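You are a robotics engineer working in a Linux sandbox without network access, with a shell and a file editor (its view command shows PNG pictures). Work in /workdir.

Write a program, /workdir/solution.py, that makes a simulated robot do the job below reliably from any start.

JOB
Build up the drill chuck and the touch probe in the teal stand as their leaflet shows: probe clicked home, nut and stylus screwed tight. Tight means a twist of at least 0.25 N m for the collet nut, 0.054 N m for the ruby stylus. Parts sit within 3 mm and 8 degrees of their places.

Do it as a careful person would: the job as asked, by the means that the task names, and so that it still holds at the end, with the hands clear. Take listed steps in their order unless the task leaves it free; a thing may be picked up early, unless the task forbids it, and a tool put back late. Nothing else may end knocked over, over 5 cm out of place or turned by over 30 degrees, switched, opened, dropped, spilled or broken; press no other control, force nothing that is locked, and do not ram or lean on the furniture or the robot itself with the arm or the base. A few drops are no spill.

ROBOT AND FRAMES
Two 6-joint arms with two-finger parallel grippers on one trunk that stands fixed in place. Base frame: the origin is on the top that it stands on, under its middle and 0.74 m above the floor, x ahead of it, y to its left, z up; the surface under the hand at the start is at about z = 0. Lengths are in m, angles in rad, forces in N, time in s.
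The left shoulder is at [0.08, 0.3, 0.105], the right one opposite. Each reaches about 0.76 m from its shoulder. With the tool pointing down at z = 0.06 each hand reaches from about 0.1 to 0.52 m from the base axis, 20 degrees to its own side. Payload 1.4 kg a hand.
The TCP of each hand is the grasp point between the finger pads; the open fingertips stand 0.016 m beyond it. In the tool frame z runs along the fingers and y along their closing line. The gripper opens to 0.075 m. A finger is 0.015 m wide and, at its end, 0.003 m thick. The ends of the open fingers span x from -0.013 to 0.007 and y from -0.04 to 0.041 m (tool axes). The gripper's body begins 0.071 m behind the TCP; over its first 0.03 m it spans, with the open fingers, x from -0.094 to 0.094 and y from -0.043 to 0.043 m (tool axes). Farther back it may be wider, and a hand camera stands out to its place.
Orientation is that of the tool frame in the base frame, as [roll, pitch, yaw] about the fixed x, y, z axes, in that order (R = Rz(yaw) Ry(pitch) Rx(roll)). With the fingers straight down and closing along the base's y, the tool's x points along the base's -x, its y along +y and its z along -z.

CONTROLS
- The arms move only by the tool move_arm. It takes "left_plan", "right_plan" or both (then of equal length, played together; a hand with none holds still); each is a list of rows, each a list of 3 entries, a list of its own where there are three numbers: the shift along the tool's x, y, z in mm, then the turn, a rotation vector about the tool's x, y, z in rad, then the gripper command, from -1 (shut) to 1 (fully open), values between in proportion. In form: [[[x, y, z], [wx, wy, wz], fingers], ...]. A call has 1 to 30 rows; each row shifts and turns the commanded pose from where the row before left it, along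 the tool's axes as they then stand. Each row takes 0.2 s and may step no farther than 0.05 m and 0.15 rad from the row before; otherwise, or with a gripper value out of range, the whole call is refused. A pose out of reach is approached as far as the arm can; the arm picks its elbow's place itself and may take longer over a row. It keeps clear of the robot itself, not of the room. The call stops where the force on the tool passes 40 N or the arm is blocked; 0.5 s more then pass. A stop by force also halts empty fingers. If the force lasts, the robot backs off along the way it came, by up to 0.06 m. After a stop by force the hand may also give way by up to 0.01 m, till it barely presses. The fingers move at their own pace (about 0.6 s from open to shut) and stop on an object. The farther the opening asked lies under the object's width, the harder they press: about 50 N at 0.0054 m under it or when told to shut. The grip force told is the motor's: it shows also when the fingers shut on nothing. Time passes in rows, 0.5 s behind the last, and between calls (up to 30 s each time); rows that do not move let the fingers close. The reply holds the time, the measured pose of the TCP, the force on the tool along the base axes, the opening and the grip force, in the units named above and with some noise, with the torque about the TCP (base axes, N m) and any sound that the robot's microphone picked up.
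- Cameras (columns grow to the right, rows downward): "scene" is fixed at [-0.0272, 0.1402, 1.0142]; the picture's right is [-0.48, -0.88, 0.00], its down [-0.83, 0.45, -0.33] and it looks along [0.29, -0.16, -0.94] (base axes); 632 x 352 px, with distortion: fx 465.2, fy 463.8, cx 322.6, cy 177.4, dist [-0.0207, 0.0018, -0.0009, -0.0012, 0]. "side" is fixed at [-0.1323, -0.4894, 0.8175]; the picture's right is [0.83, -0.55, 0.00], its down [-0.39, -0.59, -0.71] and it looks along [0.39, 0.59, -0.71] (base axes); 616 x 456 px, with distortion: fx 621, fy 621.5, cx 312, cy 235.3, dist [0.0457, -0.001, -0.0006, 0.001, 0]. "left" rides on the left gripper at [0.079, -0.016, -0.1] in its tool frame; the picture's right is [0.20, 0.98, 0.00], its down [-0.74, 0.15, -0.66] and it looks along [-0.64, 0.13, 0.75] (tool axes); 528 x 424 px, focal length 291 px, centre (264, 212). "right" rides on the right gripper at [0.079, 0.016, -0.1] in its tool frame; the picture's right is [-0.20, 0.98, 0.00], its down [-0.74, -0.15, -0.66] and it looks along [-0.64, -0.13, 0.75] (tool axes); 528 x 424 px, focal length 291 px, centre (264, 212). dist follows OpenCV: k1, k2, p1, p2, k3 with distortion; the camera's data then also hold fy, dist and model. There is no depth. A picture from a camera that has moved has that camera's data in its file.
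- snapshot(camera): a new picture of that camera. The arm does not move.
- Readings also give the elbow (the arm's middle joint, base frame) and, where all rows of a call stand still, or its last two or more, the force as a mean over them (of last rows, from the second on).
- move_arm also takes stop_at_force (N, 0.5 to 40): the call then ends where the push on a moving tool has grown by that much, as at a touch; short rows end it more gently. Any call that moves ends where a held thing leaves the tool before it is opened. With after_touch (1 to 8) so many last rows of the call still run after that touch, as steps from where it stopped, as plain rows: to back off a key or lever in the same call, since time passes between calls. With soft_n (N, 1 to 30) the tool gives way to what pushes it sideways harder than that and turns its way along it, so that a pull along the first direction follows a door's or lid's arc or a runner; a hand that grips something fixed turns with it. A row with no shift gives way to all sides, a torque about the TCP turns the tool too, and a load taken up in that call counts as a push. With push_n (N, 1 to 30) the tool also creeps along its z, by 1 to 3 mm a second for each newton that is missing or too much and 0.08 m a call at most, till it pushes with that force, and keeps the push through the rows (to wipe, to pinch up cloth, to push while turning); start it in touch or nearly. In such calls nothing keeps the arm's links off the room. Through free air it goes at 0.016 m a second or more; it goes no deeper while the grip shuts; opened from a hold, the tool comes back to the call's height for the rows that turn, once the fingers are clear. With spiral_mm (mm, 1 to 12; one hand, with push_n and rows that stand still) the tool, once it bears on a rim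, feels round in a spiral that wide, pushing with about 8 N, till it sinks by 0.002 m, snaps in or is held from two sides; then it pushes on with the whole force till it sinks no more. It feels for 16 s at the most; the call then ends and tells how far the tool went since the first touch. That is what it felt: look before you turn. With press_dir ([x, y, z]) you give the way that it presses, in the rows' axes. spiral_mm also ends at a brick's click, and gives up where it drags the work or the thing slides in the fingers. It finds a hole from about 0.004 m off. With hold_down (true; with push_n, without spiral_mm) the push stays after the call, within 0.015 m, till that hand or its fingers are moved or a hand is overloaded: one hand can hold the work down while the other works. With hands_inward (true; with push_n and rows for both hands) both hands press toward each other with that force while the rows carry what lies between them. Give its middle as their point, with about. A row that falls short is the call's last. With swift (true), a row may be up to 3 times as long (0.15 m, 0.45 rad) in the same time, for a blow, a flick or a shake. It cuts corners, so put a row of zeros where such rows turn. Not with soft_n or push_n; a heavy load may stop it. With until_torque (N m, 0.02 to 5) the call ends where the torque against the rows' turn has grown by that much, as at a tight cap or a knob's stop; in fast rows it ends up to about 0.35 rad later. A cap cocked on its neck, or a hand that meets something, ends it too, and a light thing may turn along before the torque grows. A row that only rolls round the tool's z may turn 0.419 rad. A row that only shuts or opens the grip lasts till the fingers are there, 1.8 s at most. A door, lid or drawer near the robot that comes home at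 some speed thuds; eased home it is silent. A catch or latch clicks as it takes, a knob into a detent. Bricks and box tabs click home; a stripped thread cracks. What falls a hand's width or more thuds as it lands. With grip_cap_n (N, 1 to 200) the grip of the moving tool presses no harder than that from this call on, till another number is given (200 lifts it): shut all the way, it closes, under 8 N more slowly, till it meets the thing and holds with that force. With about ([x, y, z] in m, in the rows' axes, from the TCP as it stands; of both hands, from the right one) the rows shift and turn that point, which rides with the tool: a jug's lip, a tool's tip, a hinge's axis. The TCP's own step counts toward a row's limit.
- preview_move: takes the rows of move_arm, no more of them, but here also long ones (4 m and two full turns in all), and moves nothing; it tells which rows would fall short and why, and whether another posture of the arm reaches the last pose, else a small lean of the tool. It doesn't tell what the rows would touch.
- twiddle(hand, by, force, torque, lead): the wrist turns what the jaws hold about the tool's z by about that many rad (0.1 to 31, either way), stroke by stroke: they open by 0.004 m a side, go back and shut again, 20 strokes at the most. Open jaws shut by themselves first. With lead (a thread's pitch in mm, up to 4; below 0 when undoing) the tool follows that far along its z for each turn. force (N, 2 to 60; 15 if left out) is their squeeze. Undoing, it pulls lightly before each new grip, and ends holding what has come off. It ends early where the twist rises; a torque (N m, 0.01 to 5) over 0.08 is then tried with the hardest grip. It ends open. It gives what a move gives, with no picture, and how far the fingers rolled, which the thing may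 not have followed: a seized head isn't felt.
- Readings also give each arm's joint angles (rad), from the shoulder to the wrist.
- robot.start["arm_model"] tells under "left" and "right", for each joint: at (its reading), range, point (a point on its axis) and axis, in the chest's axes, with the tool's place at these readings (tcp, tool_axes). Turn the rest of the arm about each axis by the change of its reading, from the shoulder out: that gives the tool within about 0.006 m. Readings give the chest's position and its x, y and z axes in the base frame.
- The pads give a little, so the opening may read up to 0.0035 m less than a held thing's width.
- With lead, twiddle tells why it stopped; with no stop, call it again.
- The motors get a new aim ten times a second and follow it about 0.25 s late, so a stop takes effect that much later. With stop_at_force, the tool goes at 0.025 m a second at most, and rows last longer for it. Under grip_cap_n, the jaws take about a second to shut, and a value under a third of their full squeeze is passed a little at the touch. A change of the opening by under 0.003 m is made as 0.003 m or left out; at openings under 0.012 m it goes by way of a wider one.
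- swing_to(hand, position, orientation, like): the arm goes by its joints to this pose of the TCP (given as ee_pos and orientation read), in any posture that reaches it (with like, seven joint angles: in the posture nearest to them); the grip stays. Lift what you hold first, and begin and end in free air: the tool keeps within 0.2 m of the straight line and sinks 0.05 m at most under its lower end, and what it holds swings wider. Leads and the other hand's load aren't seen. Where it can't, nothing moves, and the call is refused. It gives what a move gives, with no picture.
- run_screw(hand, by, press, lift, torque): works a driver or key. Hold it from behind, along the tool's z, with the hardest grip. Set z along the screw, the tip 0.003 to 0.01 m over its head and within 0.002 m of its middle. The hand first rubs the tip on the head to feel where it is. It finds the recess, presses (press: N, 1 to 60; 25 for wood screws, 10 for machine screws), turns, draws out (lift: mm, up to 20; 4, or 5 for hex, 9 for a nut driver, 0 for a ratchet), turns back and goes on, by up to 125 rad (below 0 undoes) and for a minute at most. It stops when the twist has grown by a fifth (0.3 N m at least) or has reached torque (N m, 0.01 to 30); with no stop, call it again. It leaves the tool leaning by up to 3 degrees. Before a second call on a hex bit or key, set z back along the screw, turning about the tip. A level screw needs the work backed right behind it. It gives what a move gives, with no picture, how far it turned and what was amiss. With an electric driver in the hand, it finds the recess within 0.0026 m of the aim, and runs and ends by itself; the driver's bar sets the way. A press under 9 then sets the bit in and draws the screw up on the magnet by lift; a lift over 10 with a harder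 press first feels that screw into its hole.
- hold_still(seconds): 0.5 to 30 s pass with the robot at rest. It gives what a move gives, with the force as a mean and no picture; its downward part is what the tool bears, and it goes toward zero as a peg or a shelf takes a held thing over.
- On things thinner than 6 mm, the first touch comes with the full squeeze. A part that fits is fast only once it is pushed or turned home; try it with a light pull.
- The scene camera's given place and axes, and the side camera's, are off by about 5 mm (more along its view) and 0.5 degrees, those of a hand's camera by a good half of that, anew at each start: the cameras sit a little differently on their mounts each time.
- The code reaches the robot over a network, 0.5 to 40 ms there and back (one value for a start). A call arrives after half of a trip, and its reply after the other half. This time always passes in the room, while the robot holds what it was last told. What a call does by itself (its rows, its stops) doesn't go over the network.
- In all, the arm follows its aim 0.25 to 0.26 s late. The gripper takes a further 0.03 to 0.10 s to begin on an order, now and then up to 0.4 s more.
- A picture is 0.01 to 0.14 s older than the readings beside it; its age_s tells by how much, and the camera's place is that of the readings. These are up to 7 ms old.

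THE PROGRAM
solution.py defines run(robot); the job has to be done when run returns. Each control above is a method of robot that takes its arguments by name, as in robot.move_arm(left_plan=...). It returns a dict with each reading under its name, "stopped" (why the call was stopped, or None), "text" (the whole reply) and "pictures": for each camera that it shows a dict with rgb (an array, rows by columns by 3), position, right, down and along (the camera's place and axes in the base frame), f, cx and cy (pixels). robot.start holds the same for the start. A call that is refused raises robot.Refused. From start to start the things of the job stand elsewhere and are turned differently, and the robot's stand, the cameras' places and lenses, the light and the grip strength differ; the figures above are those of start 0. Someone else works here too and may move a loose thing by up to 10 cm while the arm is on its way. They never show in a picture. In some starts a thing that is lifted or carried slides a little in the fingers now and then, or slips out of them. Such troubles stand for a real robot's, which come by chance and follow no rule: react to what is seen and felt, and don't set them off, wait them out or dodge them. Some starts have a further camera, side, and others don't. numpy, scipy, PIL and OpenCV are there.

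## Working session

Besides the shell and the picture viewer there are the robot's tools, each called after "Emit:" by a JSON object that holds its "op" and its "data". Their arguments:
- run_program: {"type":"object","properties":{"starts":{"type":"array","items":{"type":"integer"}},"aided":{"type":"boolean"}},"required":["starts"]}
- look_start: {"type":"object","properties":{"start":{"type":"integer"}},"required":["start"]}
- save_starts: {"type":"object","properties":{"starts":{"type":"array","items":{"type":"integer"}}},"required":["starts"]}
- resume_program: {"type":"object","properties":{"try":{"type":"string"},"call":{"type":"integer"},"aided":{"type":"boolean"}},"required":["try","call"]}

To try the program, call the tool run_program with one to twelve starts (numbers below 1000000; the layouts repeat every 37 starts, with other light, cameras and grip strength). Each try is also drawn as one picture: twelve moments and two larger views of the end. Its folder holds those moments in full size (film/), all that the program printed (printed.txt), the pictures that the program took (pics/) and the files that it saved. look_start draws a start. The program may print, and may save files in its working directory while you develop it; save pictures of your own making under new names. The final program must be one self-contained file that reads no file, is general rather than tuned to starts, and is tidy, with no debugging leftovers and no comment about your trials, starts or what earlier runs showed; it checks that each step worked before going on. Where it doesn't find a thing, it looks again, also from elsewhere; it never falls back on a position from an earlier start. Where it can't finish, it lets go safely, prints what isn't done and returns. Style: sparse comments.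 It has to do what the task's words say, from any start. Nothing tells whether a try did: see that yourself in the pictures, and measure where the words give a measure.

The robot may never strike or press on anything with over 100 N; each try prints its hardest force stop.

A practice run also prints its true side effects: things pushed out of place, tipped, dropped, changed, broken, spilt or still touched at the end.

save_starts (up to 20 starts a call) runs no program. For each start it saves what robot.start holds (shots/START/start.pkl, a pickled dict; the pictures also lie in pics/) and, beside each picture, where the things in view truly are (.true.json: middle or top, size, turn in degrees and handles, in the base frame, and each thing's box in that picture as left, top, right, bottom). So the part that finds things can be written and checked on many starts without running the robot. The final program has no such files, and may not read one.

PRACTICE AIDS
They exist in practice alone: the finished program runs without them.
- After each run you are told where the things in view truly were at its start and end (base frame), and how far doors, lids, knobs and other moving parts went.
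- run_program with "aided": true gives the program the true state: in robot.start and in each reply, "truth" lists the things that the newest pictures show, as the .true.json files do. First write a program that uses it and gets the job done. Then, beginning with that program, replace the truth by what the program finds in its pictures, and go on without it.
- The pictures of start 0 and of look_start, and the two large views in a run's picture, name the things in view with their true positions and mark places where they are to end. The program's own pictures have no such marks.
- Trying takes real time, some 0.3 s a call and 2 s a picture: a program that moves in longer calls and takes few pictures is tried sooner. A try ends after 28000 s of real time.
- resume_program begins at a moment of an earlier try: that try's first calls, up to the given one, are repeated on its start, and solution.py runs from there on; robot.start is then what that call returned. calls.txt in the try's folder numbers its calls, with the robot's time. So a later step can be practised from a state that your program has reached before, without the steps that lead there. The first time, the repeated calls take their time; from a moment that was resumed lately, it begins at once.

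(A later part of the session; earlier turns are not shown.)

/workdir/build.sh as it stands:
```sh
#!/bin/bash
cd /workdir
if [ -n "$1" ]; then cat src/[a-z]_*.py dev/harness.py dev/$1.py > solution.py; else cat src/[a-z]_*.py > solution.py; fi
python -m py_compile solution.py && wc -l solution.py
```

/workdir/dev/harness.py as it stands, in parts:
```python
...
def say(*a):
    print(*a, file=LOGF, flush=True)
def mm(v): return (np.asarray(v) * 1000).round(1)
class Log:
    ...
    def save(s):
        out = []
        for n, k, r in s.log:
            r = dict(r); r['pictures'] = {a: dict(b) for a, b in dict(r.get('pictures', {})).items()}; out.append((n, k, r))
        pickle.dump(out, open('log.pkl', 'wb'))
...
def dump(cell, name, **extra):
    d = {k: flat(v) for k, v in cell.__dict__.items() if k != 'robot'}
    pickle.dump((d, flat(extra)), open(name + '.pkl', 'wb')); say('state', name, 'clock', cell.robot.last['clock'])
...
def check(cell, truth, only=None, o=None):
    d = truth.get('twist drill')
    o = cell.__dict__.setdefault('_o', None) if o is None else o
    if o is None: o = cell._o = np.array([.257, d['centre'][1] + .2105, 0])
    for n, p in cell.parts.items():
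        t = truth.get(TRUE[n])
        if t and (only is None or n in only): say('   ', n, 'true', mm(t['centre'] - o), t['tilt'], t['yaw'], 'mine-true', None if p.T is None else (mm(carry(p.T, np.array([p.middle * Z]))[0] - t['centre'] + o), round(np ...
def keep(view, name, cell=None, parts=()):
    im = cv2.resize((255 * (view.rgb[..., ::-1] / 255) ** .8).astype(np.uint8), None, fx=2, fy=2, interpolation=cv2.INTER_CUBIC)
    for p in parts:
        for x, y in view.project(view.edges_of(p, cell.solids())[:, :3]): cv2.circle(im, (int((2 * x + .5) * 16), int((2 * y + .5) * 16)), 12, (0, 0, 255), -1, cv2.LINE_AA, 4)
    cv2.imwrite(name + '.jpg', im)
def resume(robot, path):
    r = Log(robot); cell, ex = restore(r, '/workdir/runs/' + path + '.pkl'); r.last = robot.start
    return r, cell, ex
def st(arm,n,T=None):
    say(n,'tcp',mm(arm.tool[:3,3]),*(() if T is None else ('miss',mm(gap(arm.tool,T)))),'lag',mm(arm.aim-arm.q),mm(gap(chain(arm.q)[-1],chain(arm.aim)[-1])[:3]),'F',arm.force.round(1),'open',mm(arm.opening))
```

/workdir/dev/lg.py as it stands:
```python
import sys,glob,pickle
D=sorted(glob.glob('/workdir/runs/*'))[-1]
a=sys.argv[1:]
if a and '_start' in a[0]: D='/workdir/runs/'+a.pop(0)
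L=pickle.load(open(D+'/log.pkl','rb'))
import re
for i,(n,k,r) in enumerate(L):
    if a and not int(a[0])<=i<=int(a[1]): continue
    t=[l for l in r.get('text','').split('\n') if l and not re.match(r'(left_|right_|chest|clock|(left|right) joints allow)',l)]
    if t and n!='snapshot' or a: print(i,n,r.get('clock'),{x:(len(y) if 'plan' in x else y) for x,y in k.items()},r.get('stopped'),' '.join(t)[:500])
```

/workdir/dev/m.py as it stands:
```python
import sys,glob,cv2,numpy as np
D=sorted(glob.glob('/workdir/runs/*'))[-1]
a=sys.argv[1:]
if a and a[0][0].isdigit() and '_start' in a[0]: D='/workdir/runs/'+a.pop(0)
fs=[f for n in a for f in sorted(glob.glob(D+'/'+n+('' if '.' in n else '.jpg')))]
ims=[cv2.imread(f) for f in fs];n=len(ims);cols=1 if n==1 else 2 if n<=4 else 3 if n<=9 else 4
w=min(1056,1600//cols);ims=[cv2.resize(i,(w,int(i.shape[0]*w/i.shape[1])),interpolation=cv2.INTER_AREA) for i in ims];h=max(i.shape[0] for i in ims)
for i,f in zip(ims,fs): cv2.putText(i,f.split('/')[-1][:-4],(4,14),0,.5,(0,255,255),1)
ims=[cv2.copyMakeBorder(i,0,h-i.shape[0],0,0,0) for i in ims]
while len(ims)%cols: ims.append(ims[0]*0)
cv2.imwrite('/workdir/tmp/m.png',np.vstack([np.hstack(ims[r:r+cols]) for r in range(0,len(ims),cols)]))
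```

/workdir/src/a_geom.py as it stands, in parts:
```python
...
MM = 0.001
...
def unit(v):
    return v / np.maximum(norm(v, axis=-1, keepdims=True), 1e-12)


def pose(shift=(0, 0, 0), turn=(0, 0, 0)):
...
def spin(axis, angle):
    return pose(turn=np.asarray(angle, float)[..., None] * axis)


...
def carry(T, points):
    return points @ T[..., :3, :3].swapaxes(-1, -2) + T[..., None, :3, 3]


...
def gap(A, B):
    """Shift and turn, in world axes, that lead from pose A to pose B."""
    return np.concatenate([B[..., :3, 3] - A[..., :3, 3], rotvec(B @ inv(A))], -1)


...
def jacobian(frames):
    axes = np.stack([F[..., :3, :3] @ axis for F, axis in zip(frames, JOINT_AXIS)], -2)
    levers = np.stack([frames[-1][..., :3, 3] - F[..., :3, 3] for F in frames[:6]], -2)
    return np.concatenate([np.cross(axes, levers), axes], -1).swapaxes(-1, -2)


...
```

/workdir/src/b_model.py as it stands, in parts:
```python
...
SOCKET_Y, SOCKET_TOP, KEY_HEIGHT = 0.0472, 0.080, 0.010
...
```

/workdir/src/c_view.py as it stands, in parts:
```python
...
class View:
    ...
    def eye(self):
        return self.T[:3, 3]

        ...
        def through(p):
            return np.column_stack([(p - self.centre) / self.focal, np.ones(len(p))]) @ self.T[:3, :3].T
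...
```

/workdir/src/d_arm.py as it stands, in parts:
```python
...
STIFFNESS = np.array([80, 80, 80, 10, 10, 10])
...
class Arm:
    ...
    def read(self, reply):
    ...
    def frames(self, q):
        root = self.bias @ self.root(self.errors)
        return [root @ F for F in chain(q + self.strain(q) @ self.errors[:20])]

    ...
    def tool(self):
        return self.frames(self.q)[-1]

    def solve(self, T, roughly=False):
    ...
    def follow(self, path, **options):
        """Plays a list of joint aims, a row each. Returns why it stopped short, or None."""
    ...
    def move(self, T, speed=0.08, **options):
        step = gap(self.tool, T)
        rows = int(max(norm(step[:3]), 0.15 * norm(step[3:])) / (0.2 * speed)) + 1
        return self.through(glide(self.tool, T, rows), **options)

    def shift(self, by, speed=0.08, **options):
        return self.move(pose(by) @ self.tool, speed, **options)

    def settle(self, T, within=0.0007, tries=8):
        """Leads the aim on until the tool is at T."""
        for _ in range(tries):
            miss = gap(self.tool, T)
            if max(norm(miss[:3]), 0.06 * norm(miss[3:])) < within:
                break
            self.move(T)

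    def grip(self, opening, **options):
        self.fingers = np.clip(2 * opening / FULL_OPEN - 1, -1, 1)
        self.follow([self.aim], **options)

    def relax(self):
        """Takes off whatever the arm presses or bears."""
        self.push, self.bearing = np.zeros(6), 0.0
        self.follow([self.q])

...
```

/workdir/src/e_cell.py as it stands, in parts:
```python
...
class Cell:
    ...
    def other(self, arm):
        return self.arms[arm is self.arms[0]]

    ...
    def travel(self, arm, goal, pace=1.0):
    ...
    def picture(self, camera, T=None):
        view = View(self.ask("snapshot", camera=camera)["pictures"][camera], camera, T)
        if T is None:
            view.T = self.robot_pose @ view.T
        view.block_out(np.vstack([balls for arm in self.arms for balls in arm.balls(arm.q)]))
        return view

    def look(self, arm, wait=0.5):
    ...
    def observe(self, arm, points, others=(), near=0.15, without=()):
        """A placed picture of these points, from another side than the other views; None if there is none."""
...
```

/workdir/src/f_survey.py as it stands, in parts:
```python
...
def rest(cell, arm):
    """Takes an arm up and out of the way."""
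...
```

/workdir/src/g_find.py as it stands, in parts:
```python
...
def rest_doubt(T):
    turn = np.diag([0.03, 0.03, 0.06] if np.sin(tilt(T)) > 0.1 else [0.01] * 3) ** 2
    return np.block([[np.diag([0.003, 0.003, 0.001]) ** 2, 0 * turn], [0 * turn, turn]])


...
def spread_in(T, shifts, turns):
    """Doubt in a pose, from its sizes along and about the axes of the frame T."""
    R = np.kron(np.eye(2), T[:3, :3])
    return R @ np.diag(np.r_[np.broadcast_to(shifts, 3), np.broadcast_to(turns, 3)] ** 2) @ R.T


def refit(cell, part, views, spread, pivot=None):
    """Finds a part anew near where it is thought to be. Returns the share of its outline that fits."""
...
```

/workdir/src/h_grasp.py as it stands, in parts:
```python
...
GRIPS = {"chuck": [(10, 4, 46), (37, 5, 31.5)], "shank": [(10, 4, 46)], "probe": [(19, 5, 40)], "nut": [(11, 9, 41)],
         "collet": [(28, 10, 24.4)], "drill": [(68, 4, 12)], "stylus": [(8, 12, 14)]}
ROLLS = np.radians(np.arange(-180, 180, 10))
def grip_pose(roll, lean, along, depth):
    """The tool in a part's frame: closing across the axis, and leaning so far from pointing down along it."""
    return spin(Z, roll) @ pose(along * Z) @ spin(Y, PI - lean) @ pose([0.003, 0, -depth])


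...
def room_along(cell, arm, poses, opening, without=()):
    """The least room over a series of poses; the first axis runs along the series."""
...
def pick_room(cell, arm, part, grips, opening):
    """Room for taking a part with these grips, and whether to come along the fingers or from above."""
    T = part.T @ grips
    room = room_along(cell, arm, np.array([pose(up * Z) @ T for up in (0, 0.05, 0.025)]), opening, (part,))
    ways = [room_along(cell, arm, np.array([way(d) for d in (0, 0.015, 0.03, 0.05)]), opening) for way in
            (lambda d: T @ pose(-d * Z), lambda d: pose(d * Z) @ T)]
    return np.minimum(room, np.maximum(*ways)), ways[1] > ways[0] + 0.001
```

```bash
cd /workdir; cat >> src/h_grasp.py <<'E'


class Grasp:
    def __init__(self, arm, spot, lean, roll, room, play, above):
        self.arm, self.lean, self.room, self.above = arm, lean, room, above
        self.along, depth, self.width = np.array(spot) * MM
        self.opening = self.width + play
        self.hold = grip_pose(roll, lean, self.along, depth)


def grasps(cell, part, leans):
    """For each arm, spot and lean the roomiest way of taking a part where it is."""
    found = []
    for arm in cell.arms:
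        for spot in GRIPS[part.name]:
            along, depth, width = np.array(spot) * MM
            play = 0.012
            room, above = pick_room(cell, arm, part, grip_pose(ROLLS, leans[:, None], along, depth), width + play)
            around = sum(np.roll(room.clip(-0.005), k, 1) for k in range(-3, 4))
            for i, j in enumerate((room.clip(-1, 0.004) + 0.02 * around).argmax(1)):
                if room[i, j] > 0:
                    found.append(Grasp(arm, spot, leans[i], ROLLS[j], room[i, j], play, above[i, j]))
    return found
E
cat > src/i_handle.py <<'E'


# ---------------------------------------------------------------- taking and putting

class Mishap(Exception):
    """A step went wrong in a way that looking again and another go may mend."""


def back_off(cell, arm):
    """Takes the open hand out from round a part, by the roomiest way."""
    T = arm.tool
    ways = [unit(-T[:3, 2] * a + Z * b) for a, b in ((1, 0), (1, 1), (0, 1), (1, -0.3))]
    poses = pose(np.array([0.008, 0.016, 0.03, 0.05])[:, None, None] * ways) @ T
    arm.shift(0.05 * ways[room_along(cell, arm, poses, arm.opening).argmax()], 0.05)


def let_go(cell, arm, opening):
    arm.relax()
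    arm.load = None
    arm.grip(opening)
    back_off(cell, arm)


def check_hold(cell, grasp):
    """Sees how the load sits in the fingers now."""
    arm = grasp.arm
    view, part = cell.look(arm), arm.load
    if arm.opening < grasp.width / 2:
        raise Mishap(f"the {part.name} slipped out of the fingers")
    for size in (1, 2.5):
        part.T = arm.tool @ arm.load_pose
        spread = spread_in(arm.tool, size * np.array([0.002, 0.0005, 0.002]), size * np.array([0.012, 0.06, 0.012]))
        share = refit(cell, part, [view], spread, grasp.along)
        say('  hold', part.name, view.placed, round(share, 2), mm(gap(arm.tool @ arm.load_pose, part.T))); keep(view, 'hold_' + part.name, cell, [part])
        if share > 0.55:
            arm.load_pose = inv(arm.tool) @ part.T
            break
    part.T = arm.tool @ arm.load_pose
    return view


def take(cell, part, grasp):
    """Picks a part up. False if the arm has no way there."""
    arm = grasp.arm

    def before(distance):
        T = part.T @ grasp.hold
        return pose(distance * Z) @ T if grasp.above else T @ pose(-distance * Z)

    rest(cell, cell.other(arm))
    arm.grip(grasp.opening, grip_cap_n=200)
    if not cell.travel(arm, arm.solve(before(0.05))):
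        return False
    view, thought = cell.look(arm), part.T
    share = refit(cell, part, [view], rest_doubt(part.T) / 3)
    say('  take', part.name, arm.name, np.degrees(grasp.lean).round(), mm(grasp.room), view.placed, round(share, 2), mm(gap(thought, part.T))); keep(view, 'take_' + part.name, cell, [part])
    if share < 0.5:
        raise Mishap(f"the {part.name} isn't where it was")
    for distance in (0.03, 0.018, 0.008, 0):
        arm.move(before(distance), 0.04)
        arm.settle(before(distance), 0.001, 4)
    st(arm, '  at', before(0))
    arm.grip(0)
    st(arm, '  shut', before(0))
    if not -0.004 < arm.opening - grasp.width < 0.002:
        arm.grip(grasp.opening)
        back_off(cell, arm)
        raise Mishap(f"the fingers missed the {part.name}")
    arm.load, arm.load_pose, arm.bearing = part, inv(grasp.hold), 1.0
    start = arm.tool
    for up in (0.008, 0.02, 0.05):
        arm.move(pose(up * Z) @ start, 0.04)
    check_hold(cell, grasp)
    return True


def lower(arm, goal, free_above, press=0.004):
    """Lowers the load to a pose, steering while it is free. Returns how far above that it came to bear on something."""
    part, owed = arm.load, 0
    while (left := part.T[2, 3] - goal[2, 3]) > 0.0007 and owed < press:
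        step, height = min(left + 0.001, 0.003 if part.T[2, 3] < free_above + 0.008 else 0.008), part.T[2, 3]
        steered = pose((left - step) * Z) @ goal @ inv(arm.load_pose)
        arm.move(steered if height > free_above else pose(-step * Z) @ arm.tool, 0.02)
        owed = max(0, owed + step - (height - part.T[2, 3]))
        say('     low', mm(part.T[:3, 3] - goal[:3, 3]), mm(part.T[:2, 2]), mm(owed), arm.force)
    return left
E
cat > src/j_build.py <<'E'


# ---------------------------------------------------------------- building up

# For each part: its socket, what takes it, its height when home, where it meets the mouth, and where it is let go.
SEATS = {"chuck": (SOCKET_Y, None, 80, 159, 84), "shank": (-SOCKET_Y, None, 80, 159, 84),
         "collet": (SOCKET_Y, "chuck", 104, 130, 111), "drill": (SOCKET_Y, "collet", 94, 136, 96),
         "nut": (SOCKET_Y, "drill", 118, 190, 122), "probe": (-SOCKET_Y, "shank", 116, 128, 116),
         "stylus": (-SOCKET_Y, "probe", 161, 167, 163)}
HOVER = 0.012


def seat_pose(cell, part, height):
    y, host = SEATS[part.name][:2]
    if host is None:
        return pose([0, y, height])
    host = cell.parts[host]
    return pose([*carry(host.T, np.array([host.z[-1] * Z]))[0, :2], height])


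def seat_room(cell, part, arm, hold, opening):
    """For each of ROLLS, the room that the arm has while it puts the part in."""
    _, mouth, release = np.array(SEATS[part.name][2:]) * MM
    heights = release, mouth + HOVER, (mouth + release) / 2
    return room_along(cell, arm, np.array([seat_pose(cell, part, z) @ spin(Z, ROLLS) @ hold for z in heights]), opening, (part,))


def sight_in(cell, arm, host, views, shift, turn):
    """Measures the load, and what is to take it, in placed pictures."""
    part = arm.load
    if host:
        thought = host.T
        share = refit(cell, host, views, spread_in(host.T, 0.0004, 0.004))
        say('  host', round(share, 2), mm(gap(thought, host.T)))
        if share < 0.5:
            host.T = thought
    thought = part.T
    share = refit(cell, part, views, spread_in(part.T, shift, turn))
    say('  sight', len(views), round(share, 2), mm(gap(thought, part.T))); check(cell, cell.robot.truth, [part.name])
    for i, v in enumerate(views): keep(v, 'sight_%s%d' % (part.name, i), cell, [part] + [host] * bool(host))
    if share > 0.5:
        arm.load_pose = inv(arm.tool) @ part.T
    part.T = arm.tool @ arm.load_pose
    return share > 0.5


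def insert(cell, part, grasp):
    """Brings the load over its seat, and lowers it in as far as it goes."""
    arm, watcher, host = grasp.arm, cell.other(grasp.arm), cell.parts.get(SEATS[part.name][1])
    _, mouth, release = np.array(SEATS[part.name][2:]) * MM
    room = seat_room(cell, part, arm, inv(arm.load_pose), grasp.opening)
    around = sum(np.roll(room.clip(-0.005), k) for k in range(-4, 5))

    def at(height):
        return seat_pose(cell, part, height) @ spin(Z, roll)

    def hover(height, within=0.0005):
        arm.settle(at(height) @ inv(arm.load_pose), within)

    for roll in ROLLS[np.argsort(-room.clip(-1, 0.003) - 0.02 * around)[:4]]:
        if cell.travel(arm, arm.solve(at(mouth + HOVER) @ inv(arm.load_pose)), 0.7):
            break
    else:
        raise Mishap(f"there is no way to the {part.name}'s seat")
    hover(mouth + HOVER, 0.002)
    own = check_hold(cell, grasp)
    tip = carry(part.T, np.array([[x, y, part.z[0] + z] for x, y in 0.006 * np.vstack([np.eye(2), -np.eye(2)])
                                  for z in (-HOVER + 0.002, 0.002, 0.02)]))
    views = [own] * own.placed
    for _ in range(2):
        views += filter(None, [cell.observe(watcher, tip, views, without=(part, host))])
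    sight_in(cell, arm, host, views, 0.0025, 0.04)
    hover(mouth + 0.006, 0.001)
    hover(mouth + 0.003)
    st(arm, '  hover', at(mouth + 0.003) @ inv(arm.load_pose))
    views = [view for view in (cell.look(arm), cell.look(watcher, 0)) if view.placed]
    sight_in(cell, arm, host, views, 0.0008, 0.01)
    hover(mouth + 0.002, 0.0004)
    left = lower(arm, at(release), mouth - 0.001)
    say('  left', mm(left))
    return left


def seated_height(cell, part, arm):
    """Looks how high a part stands on its seat; None if it isn't there."""
    view, thought = cell.look(arm), part.T
    part.T = seat_pose(cell, part, part.T[2, 3] - 0.002)
    share = refit(cell, part, [view], spread_in(part.T, [0.0005, 0.0005, 0.005], 0.015))
    say('  seated', view.placed, round(share, 2), mm(part.T[:3, 3]), mm(part.T[:2, 2])); check(cell, cell.robot.truth, [part.name]); keep(view, 'seated_' + part.name, cell, [part])
    return part.T[2, 3] if share > 0.5 else None


LEANS = np.radians([15, 25, 35, 45, 52, 58, 65, 72, 80, 90, -25, -35, -45, -52, -58, -65, -72, -80, -90])


def direct_grasps(cell, part):
    """Grasps with which a part can go straight to its seat, the best first."""
    rated = []
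    for grasp in grasps(cell, part, LEANS):
        room = seat_room(cell, part, grasp.arm, grasp.hold, grasp.opening)
        if room.max() > 0:
            width = min((room > 0).sum(), 10)
            rated.append((min(grasp.room, 0.004) + min(room.max(), 0.003) + 0.0003 * width - 0.002 * abs(grasp.lean - 0.65), grasp))
    return [grasp for _, grasp in sorted(rated, key=lambda pair: -pair[0])]
E
cat > dev/x3.py <<'E'
def run(robot):
    r,cell,ex=resume(robot,'018_start7/seated')
    try:
        for n in ('collet','drill','nut'):
            p=cell.parts[n];say(n)
            for g in direct_grasps(cell,p)[:5]:
                if take(cell,p,g): break
            insert(cell,p,g);let_go(cell,g.arm,g.opening);seated_height(cell,p,g.arm)
            dump(cell,n);print(n,len(r.log)-1)
    finally:
        r.save()
E
./build.sh x3; tail -1 runs/018_start7/calls.txt
```

```text
1517 solution.py
118 198.5 s snapshot
```

Emit:
{"op": "resume_program", "data": {"try": "018_start7", "call": 118, "aided": true}}

```text
start 7: the program crashed; ended at 390 s after 166 calls; force stops 0; side effects: none; picture: runs/019_start7/film.png
truly, at the start (base frame, m): collet chuck middle [0.123, 0.165, 0.022], turned -162.0 degrees; gold collet middle [0.175, -0.013, 0.016], turned -99.0 degrees; twist drill middle [0.199, -0.19, 0.052], turned -90.0 degrees; probe shank middle [0.352, -0.011, 0.02], turned 27.0 degrees; collet nut middle [0.251, -0.143, 0.032], turned -82.0 degrees; touch probe middle [0.346, 0.11, 0.02], turned -102.0 degrees; ruby stylus middle [0.261, -0.19, 0.047], turned -90.0 degrees; brass wedge middle [0.303, -0.269, 0.016], turned -87.0 degrees; aluminium billet middle [0.301, -0.35, 0.018], turned -2.0 degrees; sliding jaw middle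 [0.21, -0.288, 0.011], turned -92.0 degrees; fixed jaw middle [0.21, -0.352, 0.011], turned -92.0 degrees; leaflet middle [0.514, -0.53, 0.133], turned -90.0 degrees; leaflet middle [0.525, 0.006, 0.133], turned -92.0 degrees; aluminium billet middle [0.301, -0.71, 0.018], turned 2.0 degrees
truly, at the end (base frame, m): collet chuck middle [0.257, 0.067, 0.071], turned -91.0 degrees; gold collet middle [0.257, 0.067, 0.124], turned -69.0 degrees; twist drill middle [0.257, 0.067, 0.156], turned -90.0 degrees; probe shank middle [0.352, -0.011, 0.02], turned 27.0 degrees; collet nut middle [0.252, -0.141, 0.032], turned -79.0 degrees; touch probe middle [0.346, 0.11, 0.02], turned -102.0 degrees; ruby stylus middle [0.261, -0.19, 0.047], turned -90.0 degrees; brass wedge middle [0.303, -0.269, 0.016], turned -87.0 degrees; sliding jaw middle [0.21, -0.288, 0.011], turned -92.0 degrees; aluminium billet middle [0.301, -0.35, 0.018], turned -2.0 degrees; fixed jaw middle [0.21, -0.352, 0.011], turned -92.0 degrees; leaflet middle [0.525, 0.006, 0.133], turned -92.0 degrees
collet 70
drill 144
Traceback (most recent call last):
  File "solution.py", line 1513, in run
    if take(cell,p,g): break
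       ~~~~^^^^^^^^^^
  File "solution.py", line 1319, in take
    check_hold(cell, grasp)
    ~~~~~~~~~~^^^^^^^^^^^^^
  File "solution.py", line 1275, in check_hold
    raise Mishap(f"the {part.name} slipped out of the fingers")
<run_path>.Mishap: the nut slipped out of the fingers
```

```bash
cd /workdir; D=$(ls -d runs/* | tail -1); cat $D/dev.txt; python dev/lg.py
```

```text
collet
  take collet right 35.0 6.0 True 0.79 [ 0.5  0.8 -0.2  2.7 -1.8  0. ]
  at tcp [-86.5 -39.4  33.5] miss [-0.6 -0.1  0.7  0.8  2.1 -2.6] lag [ 3.2  8.  -5.1 -1.  -6.3 -3.5] [ 0.3  1.4 -0.4] F [0.6 0.3 1.8] open 36.0
  shut tcp [-86.8 -39.3  33.5] miss [-0.4 -0.2  0.7  0.2  1.3 -3.5] lag [ 4.5  8.3 -5.5 -0.6 -7.4 -3.8] [ 0.1  1.5 -0.4] F [ 0.3 -1.1 -0.5] open 22.8
  hold collet True 0.79 [ 0.3 -0.   0.9  6.7 -3.9 -0. ]
  hold collet True 0.72 [ -0.5  -1.9  -2.9 -38.6   0.9  -0.3]
  host 0.74 [-0.2 -0.3  0.1  2.2 -0.  -0. ]
  sight 3 0.8 [ 0.  -0.8 -0.2 -4.9 -4.   0.2]
    collet true [  0.   44.5 154. ] 3 -70.0 mine-true (array([-0.4,  0.4,  0.6]), 3)
  hover tcp [ -2.2  40.3 168.8] miss [ 0.9 -0.4  0.7  3.  -1.   2.6] lag [-1.4 -3.7 -5.5 -1.2  2.7  4.8] [0.9 0.8 3.6] F [-2.2 -5.1 -5.9] open 22.8
  host 0.69 [-0.  -0.1 -0.1  0.8  0.5  0. ]
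  sight 2 0.74 [ 0.   0.   0.2 -6.2 -0.2  0. ]
    collet true [ -2.   46.5 148. ] 1 -71.0 mine-true (array([0.2, 0.9, 0.3]), 0)
     low [-0.3  0.5 16.9] [ 0.7 -0.2] 0 [0.5 0.5 0.8]
     low [ 0.6  1.6 14.8] [-1.2 -1.8] 0.9 [ 0.1 -1.1 -0.8]
     low [ 0.1  1.  11.8] [ 0.9 -0.2] 0.9 [0.2 0.7 0. ]
     low [0.2 1.  9.4] [ 0.8 -0.2] 1.5 [0.7 1.1 0.4]
     low [0.5 1.1 5.3] [ 0.4 -0.1] 0.5 [0.3 0.  0.3]
     low [0.2 0.6 2.1] [1.5 1.7] 0.3 [0.4 1.  1.3]
     low [ 0.3  0.2 -0.1] [1.  2.8] 1.1 [0.1 1.2 1.9]
  left -0.1
  seated True 0.77 [ -0.1  46.7 108.7] [ 2.9 -5.8]
    collet true [  0.   46.5 124. ] 1 -70.0 mine-true (array([-0. ,  0.1,  0.7]), 0)
state collet clock 282.0
drill
  take drill left 35.0 6.0 True 0.75 [ 0.9 -1.1 -0.1 -1.1  1.7  0. ]
  at tcp [ -59.8 -208.4   72. ] miss [ 0.3  0.5  1.5  0.3 -3.1  4.1] lag [-3.7 -2.6 -0.   5.2  1.1  1. ] [-2.   0.6  0.7] F [-0.3 -3.1  0.3] open 24.0
  shut tcp [ -59.9 -208.2   71.8] miss [ 0.5  0.3  1.7 -1.5 -4.   3.5] lag [-3.1 -3.5  1.5  2.6  1.2  0.1] [-1.6  0.5  0.9] F [-0.1 -0.8  0.6] open 10.8
  hold drill True 0.79 [  0.9  -1.3   0.5 -33.4 -20.4   0.5]
  hold drill True 0.81 [-0.7  1.1  1.  12.   7.9  0.1]
  host 0.73 [-0.3  0.3 -0.1 -0.6  0.1  0. ]
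  sight 3 0.84 [-0.6  0.7  0.7 16.4 12.9  0.2]
    drill true [  0.   46.5 196. ] 2 -90.0 mine-true (array([0.4, 0.9, 1.2]), 2)
  hover tcp [ -2.2  50.3 206.3] miss [-0.1 -0.2  0.1 -0.9  1.8 -2.2] lag [-0.6 -4.1  3.  -2.7 -1.1  2.6] [-0.6 -0.1  0.4] F [ 0.8 -0.8  0.8] open 10.8
  host 0.78 [ 0.1 -0.  -0.1  0.1  0.4  0. ]
  sight 2 0.82 [ 0.   0.2 -0.3  2.5 -0.1  0. ]
    drill true [ -1.   46.5 186. ] 0 -90.0 mine-true (array([0.4, 0.4, 0.3]), 0)
     low [-0.4  0.1 39.5] [-0.3  1.2] 0 [ 3.4 -3.2  3.9]
     low [-0.2 -0.4 36.8] [2.  0.3] 0.3 [ 0.7  0.5 -0.1]
     low [ 0.2  0.7 31.4] [ 1.1 -6.1] 0 [ 3.1 -2.2 -1. ]
     low [-0.1  0.3 28.8] [ 2.5 -7.6] 0.4 [ 1.9 -1.1  0.8]
     low [-0.6  0.3 25.4] [ 4.2 -6.6] 0.0 [ 3.5 -4.3  1.3]
     low [-0.   0.4 23.5] [ 1.6 -5.8] 1.1 [ 1.  -0.8  1.1]
     low [-0.1  0.7 19.2] [ 2.6 -7.5] 0 [ 0.6 -0.3  0.1]
     low [-0.1  0.  16.8] [ 2.  -4.5] 0.7 [ 2.4 -1.7 -0.3]
     low [ 0.1  0.2 14. ] [ 0.4 -3. ] 0.8 [ 2.1 -3.2  1.2]
     low [ 0.2  0.2 12.6] [ 0.3 -3.1] 2.4 [0.7 0.  2.1]
     low [ 0.2  0.2 12.6] [-4.   1.3] 5.5 [ 0.1 -0.2  2.2]
  left 12.6
  seated True 0.68 [  0.1  47.  114.4] [ 1.5 -2.9]
    drill true [  0.   46.5 156. ] 0 -90.0 mine-true (array([0.1, 0.4, 6.4]), 0)
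state drill clock 362.0
nut
  take nut right 35.0 0.7 True 0.74 [-0.3  0.1  0.1  0.3  0.6 -0. ]
  at tcp [  -5.4 -171.1   37.1] miss [ 0.1 -0.  -0.1 -2.8  2.   2.4] lag [ 1.6 11.1 -4.1  4.   0.   5.5] [-0.3  0.2 -1.4] F [ 3.6 -2.6  4.7] open 52.5
  shut tcp [  -4.9 -171.1   36.8] miss [-0.4  0.   0.2 -0.6  0.8  0.3] lag [ 2.5  6.5 -0.9  2.   1.3  0.4] [-1.   0.4 -1.1] F [-0.4 -0.6  1.1] open 40.2
0 start 198.5 {} None taken
163 move_arm 387.7 {'right_plan': 2} stopped in row 2 (right hand): the held thing left the tool; the commanded pose is now the measured one stopped in row 2 (right hand): the held thing left the tool; the commanded pose is now the measured one
```

```bash
cd /workdir; python dev/lg.py 158 166; python dev/m.py hold_collet sight_collet1 seated_collet hold_drill sight_drill1 sight_drill2 seated_drill take_nut 'pics/*right.png' 2>&1 | tail -1; ls runs/019_start7/pics | tail -4; python dev/m.py hold_collet sight_collet1 seated_collet hold_drill sight_drill1 sight_drill2 seated_drill take_nut pics/$(ls runs/019_start7/pics | grep png | tail -1)
```

```text
158 move_arm 382.5 {'right_plan': 1} None 
159 move_arm 383.4 {'right_plan': 2} None 
160 move_arm 384.2 {'right_plan': 1} None 
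161 move_arm 385.6 {'right_plan': 1} None 
162 move_arm 386.6 {'right_plan': 2} None 
163 move_arm 387.7 {'right_plan': 2} stopped in row 2 (right hand): the held thing left the tool; the commanded pose is now the measured one stopped in row 2 (right hand): the held thing left the tool; the commanded pose is now the measured one
164 move_arm 389.0 {'right_plan': 4} None 
165 hold_still 390.0 {'seconds': 0.5} None 
166 snapshot None {'camera': 'right'} None taken
308_right.json
308_right.png
326_right.json
326_right.png
```

View /workdir/tmp/m.png

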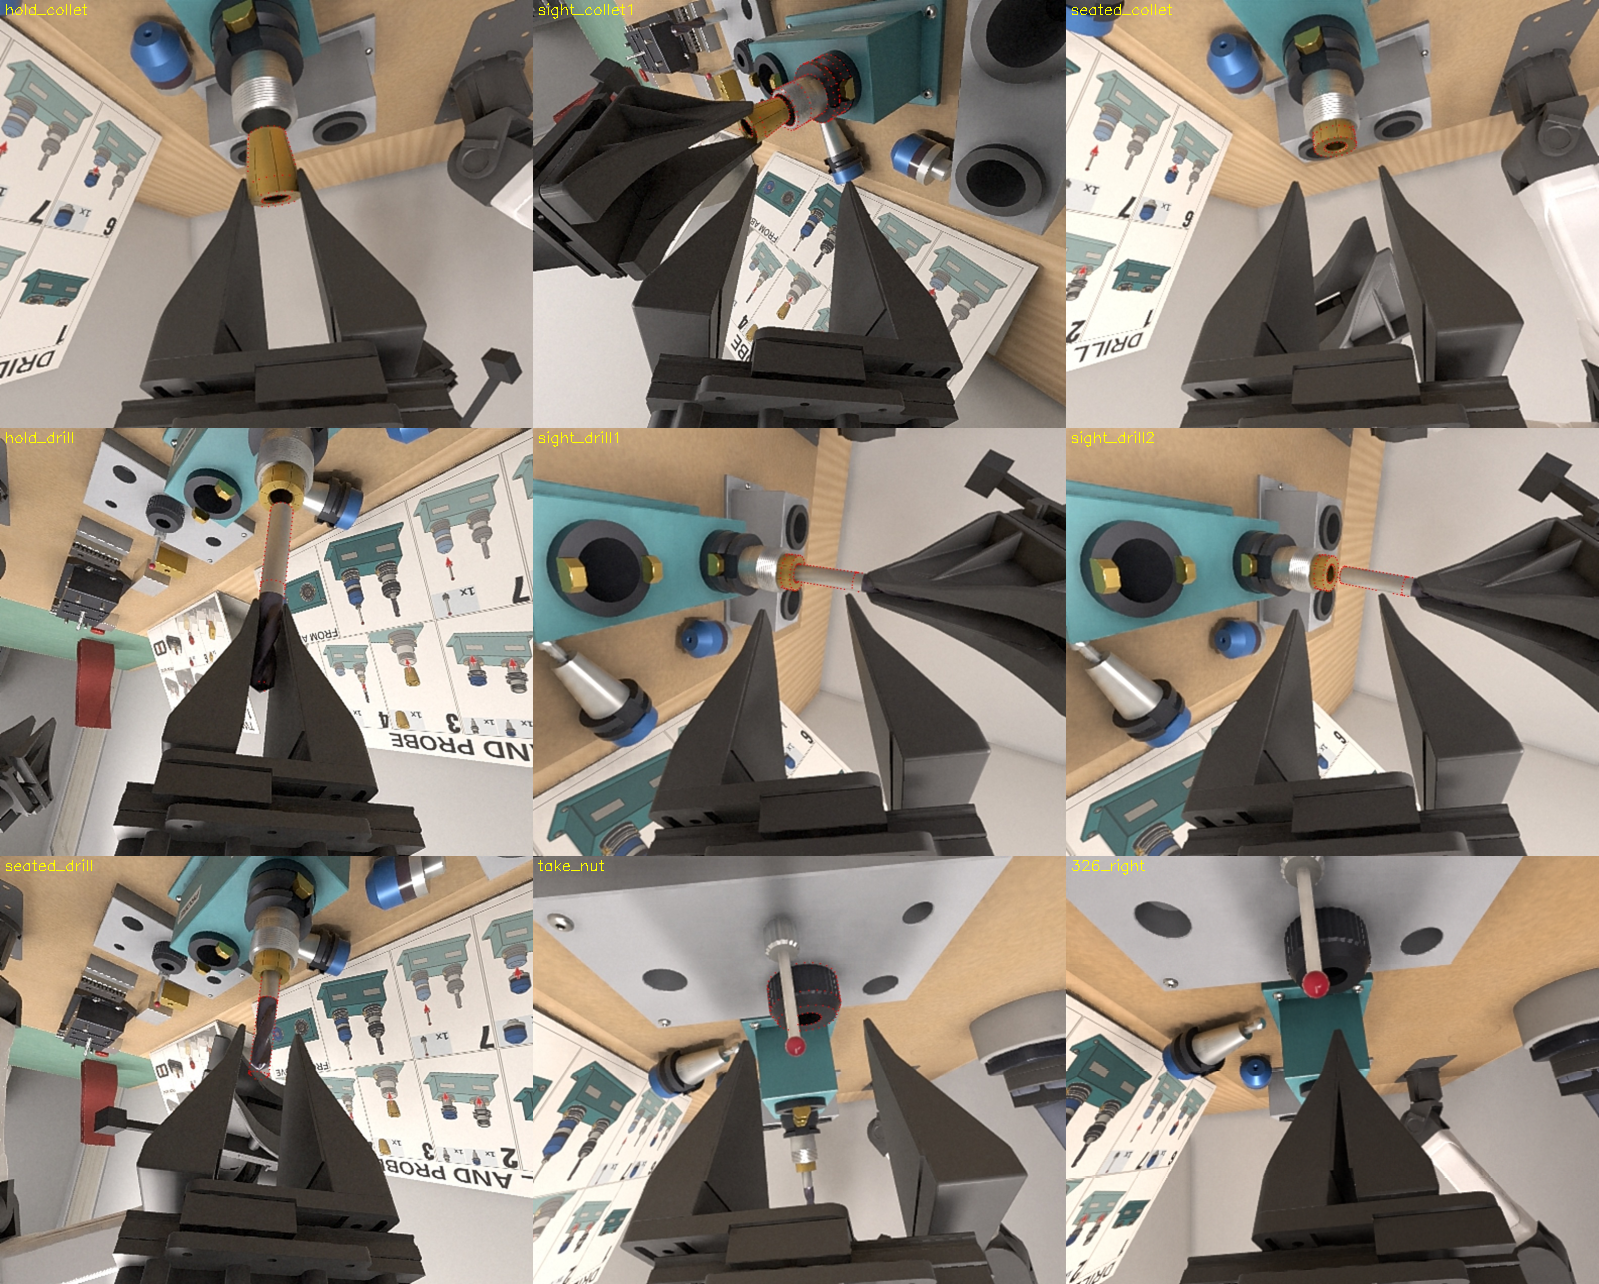

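```bash
cd /workdir; python - <<'E'
s=open('src/j_build.py').read()
s=s.replace('"chuck", 104, 130, 111)','"chuck", 108, 130, 112)').replace('"collet", 94, 136, 96)','"collet", 108, 140, 109)').replace('"drill", 118, 190, 122)','"drill", 118, 204, 122)')
s=s.replace("rated.append((min(grasp.room, 0.004) + min(room.max(), 0.003)","rated.append((2 * min(grasp.room, 0.004) + min(room.max(), 0.003)")
s+='''

# ---------------------------------------------------------------- turning a part on its seat

TURN_GRIPS = {"chuck": (40, 8, 31.5), "shank": (29, 10, 40), "nut": (11, 8, 41), "stylus": (9, 12, 14)}


class Turner:
    """Turns a part clockwise about its upright axis, stroke by stroke."""

    def __init__(self, cell, part):
        self.cell, self.part = cell, part
        along, depth, self.width = np.array(TURN_GRIPS[part.name]) * MM
        self.opening = self.width + 0.01
        options = []
        for arm in cell.arms:
            for lean in np.radians([0, 10, 18, 26, 34, 42, 50]):
                T = self.axis() @ grip_pose(ROLLS, lean, along, depth)
                poses = np.array([T, pose(-0.003 * Z) @ T, T @ pose(-0.04 * Z)])
                free = np.tile(room_along(cell, arm, poses, self.opening, (part,)) > 0.0005, 2)
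                lengths = [np.argmin(free[i:]) for i in range(len(ROLLS))]
                first = np.argmax(lengths)
                span = min(lengths[first] - 1, 16) * (ROLLS[1] - ROLLS[0])
                middle = ROLLS[first] + (lengths[first] - 1) / 2 * (ROLLS[1] - ROLLS[0])
                options.append((span - 1.5 * lean, arm, grip_pose(middle, lean, along, depth), span))
                say('   opt', arm.name, np.degrees(lean).round(), np.degrees(span).round())
        _, self.arm, self.hold, self.span = max(options, key=lambda option: option[0])
        self.roll = 0.0

    def axis(self):
        return seat_pose(self.cell, self.part, self.part.T[2, 3])

    def at(self, roll):
        return self.axis() @ spin(Z, roll) @ self.hold

    def come(self):
        arm = self.arm
        rest(self.cell, self.cell.other(arm))
        arm.grip(self.opening)
        if not self.cell.travel(arm, arm.solve(self.at(0.0) @ pose(-0.04 * Z))):
            raise Mishap(f"there is no way to the {self.part.name}")
        self.cell.look(arm)
        for back in (0.02, 0.008, 0):
            arm.move(self.at(0.0) @ pose(-back * Z), 0.04)
            arm.settle(self.at(0.0) @ pose(-back * Z), 0.001, 3)
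        self.roll = 0.0

    def grip(self, squeeze):
        """Swings the open fingers back and closes them."""
        arm, first = self.arm, self.span / 2
        arm.through(self.at(np.linspace(self.roll, first, int((first - self.roll) / 0.11) + 2)[1:]))
        arm.settle(self.at(first), 0.0008, 4)
        arm.grip(0, grip_cap_n=squeeze)
        arm.relax()
        self.roll = first

    def turn(self, angle, push):
        """Returns the twist at the end."""
        arm, axis = self.arm, self.axis()
        arm.push = np.r_[-push * Z, np.cross(axis[:3, 3] - arm.tool[:3, 3], -push * Z)]
        aim = arm.frames(arm.aim)[-1]
        angles = np.linspace(0, -angle, int(angle / 0.09) + 2)[1:]
        arm.follow(arm.solve(axis @ spin(Z, angles) @ inv(axis) @ aim))
        self.roll -= angle
        wrench = np.linalg.solve(jacobian(arm.frames(arm.q)).T, STIFFNESS * (arm.aim - arm.q))
        return -(wrench[5] + np.cross(arm.tool[:3, 3] - axis[:3, 3], wrench[:3])[2])

    def release(self):
        self.arm.relax()
        self.arm.grip(self.opening)
'''
s=s.replace("jacobian(arm.frames(arm.q)).T","jacobian(arm.frames(arm.q)).T")
open('src/j_build.py','w').write(s)
E
cat > dev/x3.py <<'E'
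def run(robot):
    r,cell,ex=resume(robot,'019_start7/drill')
    try:
        cell.parts['drill'].T[2,3]=.108;cell.parts['collet'].T[2,3]=.108
        for n in ('nut',):
            p=cell.parts[n];say(n)
            for g in direct_grasps(cell,p)[:5]:
                if take(cell,p,g): break
            insert(cell,p,g);let_go(cell,g.arm,g.opening);seated_height(cell,p,g.arm)
            dump(cell,n);print(n,len(r.log)-1)
        t=Turner(cell,p);t.come();arm=t.arm
        for k in range(4):
            t.grip(15);st(arm,'gripped')
            for i in range(4):
                tw=t.turn(t.span/4,3);say('   twist %.2f'%tw,'reported',arm.torque[2],'z',mm(arm.tool[2,3]),'lag',mm(arm.aim-arm.q),r.last['stopped'])
            t.release();cell.picture(arm.name);check(cell,r.truth,['nut','collet','drill'])
        dump(cell,'turned');print(len(r.log)-1)
    finally:
        r.save()
E
./build.sh x3
```

```text
1595 solution.py
```

Emit:
{"op": "resume_program", "data": {"try": "019_start7", "call": 262, "aided": true}}

```text
start 7: the program crashed; ended at 399 s after 27 calls; force stops 0; side effects: none; picture: runs/020_start7/film.png
truly, at the start (base frame, m): collet chuck middle [0.123, 0.165, 0.022], turned -162.0 degrees; gold collet middle [0.175, -0.013, 0.016], turned -99.0 degrees; twist drill middle [0.199, -0.19, 0.052], turned -90.0 degrees; probe shank middle [0.352, -0.011, 0.02], turned 27.0 degrees; collet nut middle [0.251, -0.143, 0.032], turned -82.0 degrees; touch probe middle [0.346, 0.11, 0.02], turned -102.0 degrees; ruby stylus middle [0.261, -0.19, 0.047], turned -90.0 degrees; brass wedge middle [0.303, -0.269, 0.016], turned -87.0 degrees; aluminium billet middle [0.301, -0.35, 0.018], turned -2.0 degrees; sliding jaw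 middle [0.21, -0.288, 0.011], turned -92.0 degrees; fixed jaw middle [0.21, -0.352, 0.011], turned -92.0 degrees; leaflet middle [0.514, -0.53, 0.133], turned -90.0 degrees; leaflet middle [0.525, 0.006, 0.133], turned -92.0 degrees; aluminium billet middle [0.301, -0.71, 0.018], turned 2.0 degrees
truly, at the end (base frame, m): collet chuck middle [0.257, 0.067, 0.071], turned -91.0 degrees; gold collet middle [0.257, 0.067, 0.124], turned -66.0 degrees; twist drill middle [0.257, 0.067, 0.156], turned -90.0 degrees; probe shank middle [0.352, -0.011, 0.02], turned 27.0 degrees; collet nut middle [0.25, -0.143, 0.032], turned -83.0 degrees; touch probe middle [0.346, 0.11, 0.02], turned -102.0 degrees; ruby stylus middle [0.261, -0.19, 0.047], turned -90.0 degrees; brass wedge middle [0.303, -0.269, 0.016], turned -87.0 degrees; sliding jaw middle [0.21, -0.288, 0.011], turned -92.0 degrees; aluminium billet middle [0.301, -0.35, 0.018], turned -2.0 degrees; fixed jaw middle [0.21, -0.352, 0.011], turned -92.0 degrees; leaflet middle [0.525, 0.006, 0.133], turned -92.0 degrees; leaflet middle [0.514, -0.53, 0.133], turned -90.0 degrees; fixed jaw middle [0.21, -0.708, 0.011], turned 92.0 degrees; aluminium billet middle [0.301, -0.71, 0.018], turned 2.0 degrees; sliding jaw middle [0.21, -0.772, 0.011], turned 92.0 degrees
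Traceback (most recent call last):
  File "solution.py", line 1584, in run
    if take(cell,p,g): break
       ~~~~^^^^^^^^^^
  File "solution.py", line 1319, in take
    check_hold(cell, grasp)
    ~~~~~~~~~~^^^^^^^^^^^^^
  File "solution.py", line 1275, in check_hold
    raise Mishap(f"the {part.name} slipped out of the fingers")
<run_path>.Mishap: the nut slipped out of the fingers
```

```bash
cd /workdir; D=$(ls -d runs/* | tail -1); cat $D/dev.txt; python dev/lg.py
```

```text
nut
  take nut left -35.0 4.4 True 0.95 [-0.3  0.2  1.   0.5 -1.   0. ]
  at tcp [  -8. -163.   40.] miss [-1.3  0.   1.3 -1.   1.2  0.8] lag [-1.5 -6.5  2.9 -1.9  0.4  1.2] [-0.6 -0.1  2.2] F [ 0.9 -5.6 -1.1] open 52.8
  shut tcp [  -8.2 -161.3   39.7] miss [-1.2 -1.7  1.6 -7.   0.  -0.2] lag [-2.7 -4.8  0.2 -7.5  0.8  0.2] [-0.9 -2.   2.7] F [ 0.1 -0.5  0.6] open 41.1
0 start 361.6 {} None taken
24 move_arm 397.2 {'left_plan': 2} stopped in row 2 (left hand): the held thing left the tool; the commanded pose is now the measured one stopped in row 2 (left hand): the held thing left the tool; the commanded pose is now the measured one
25 move_arm 398.2 {'left_plan': 3} stopped in row 1 (left hand): the held thing left the tool; the commanded pose is now the measured one stopped in row 1 (left hand): the held thing left the tool; the commanded pose is now the measured one
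```

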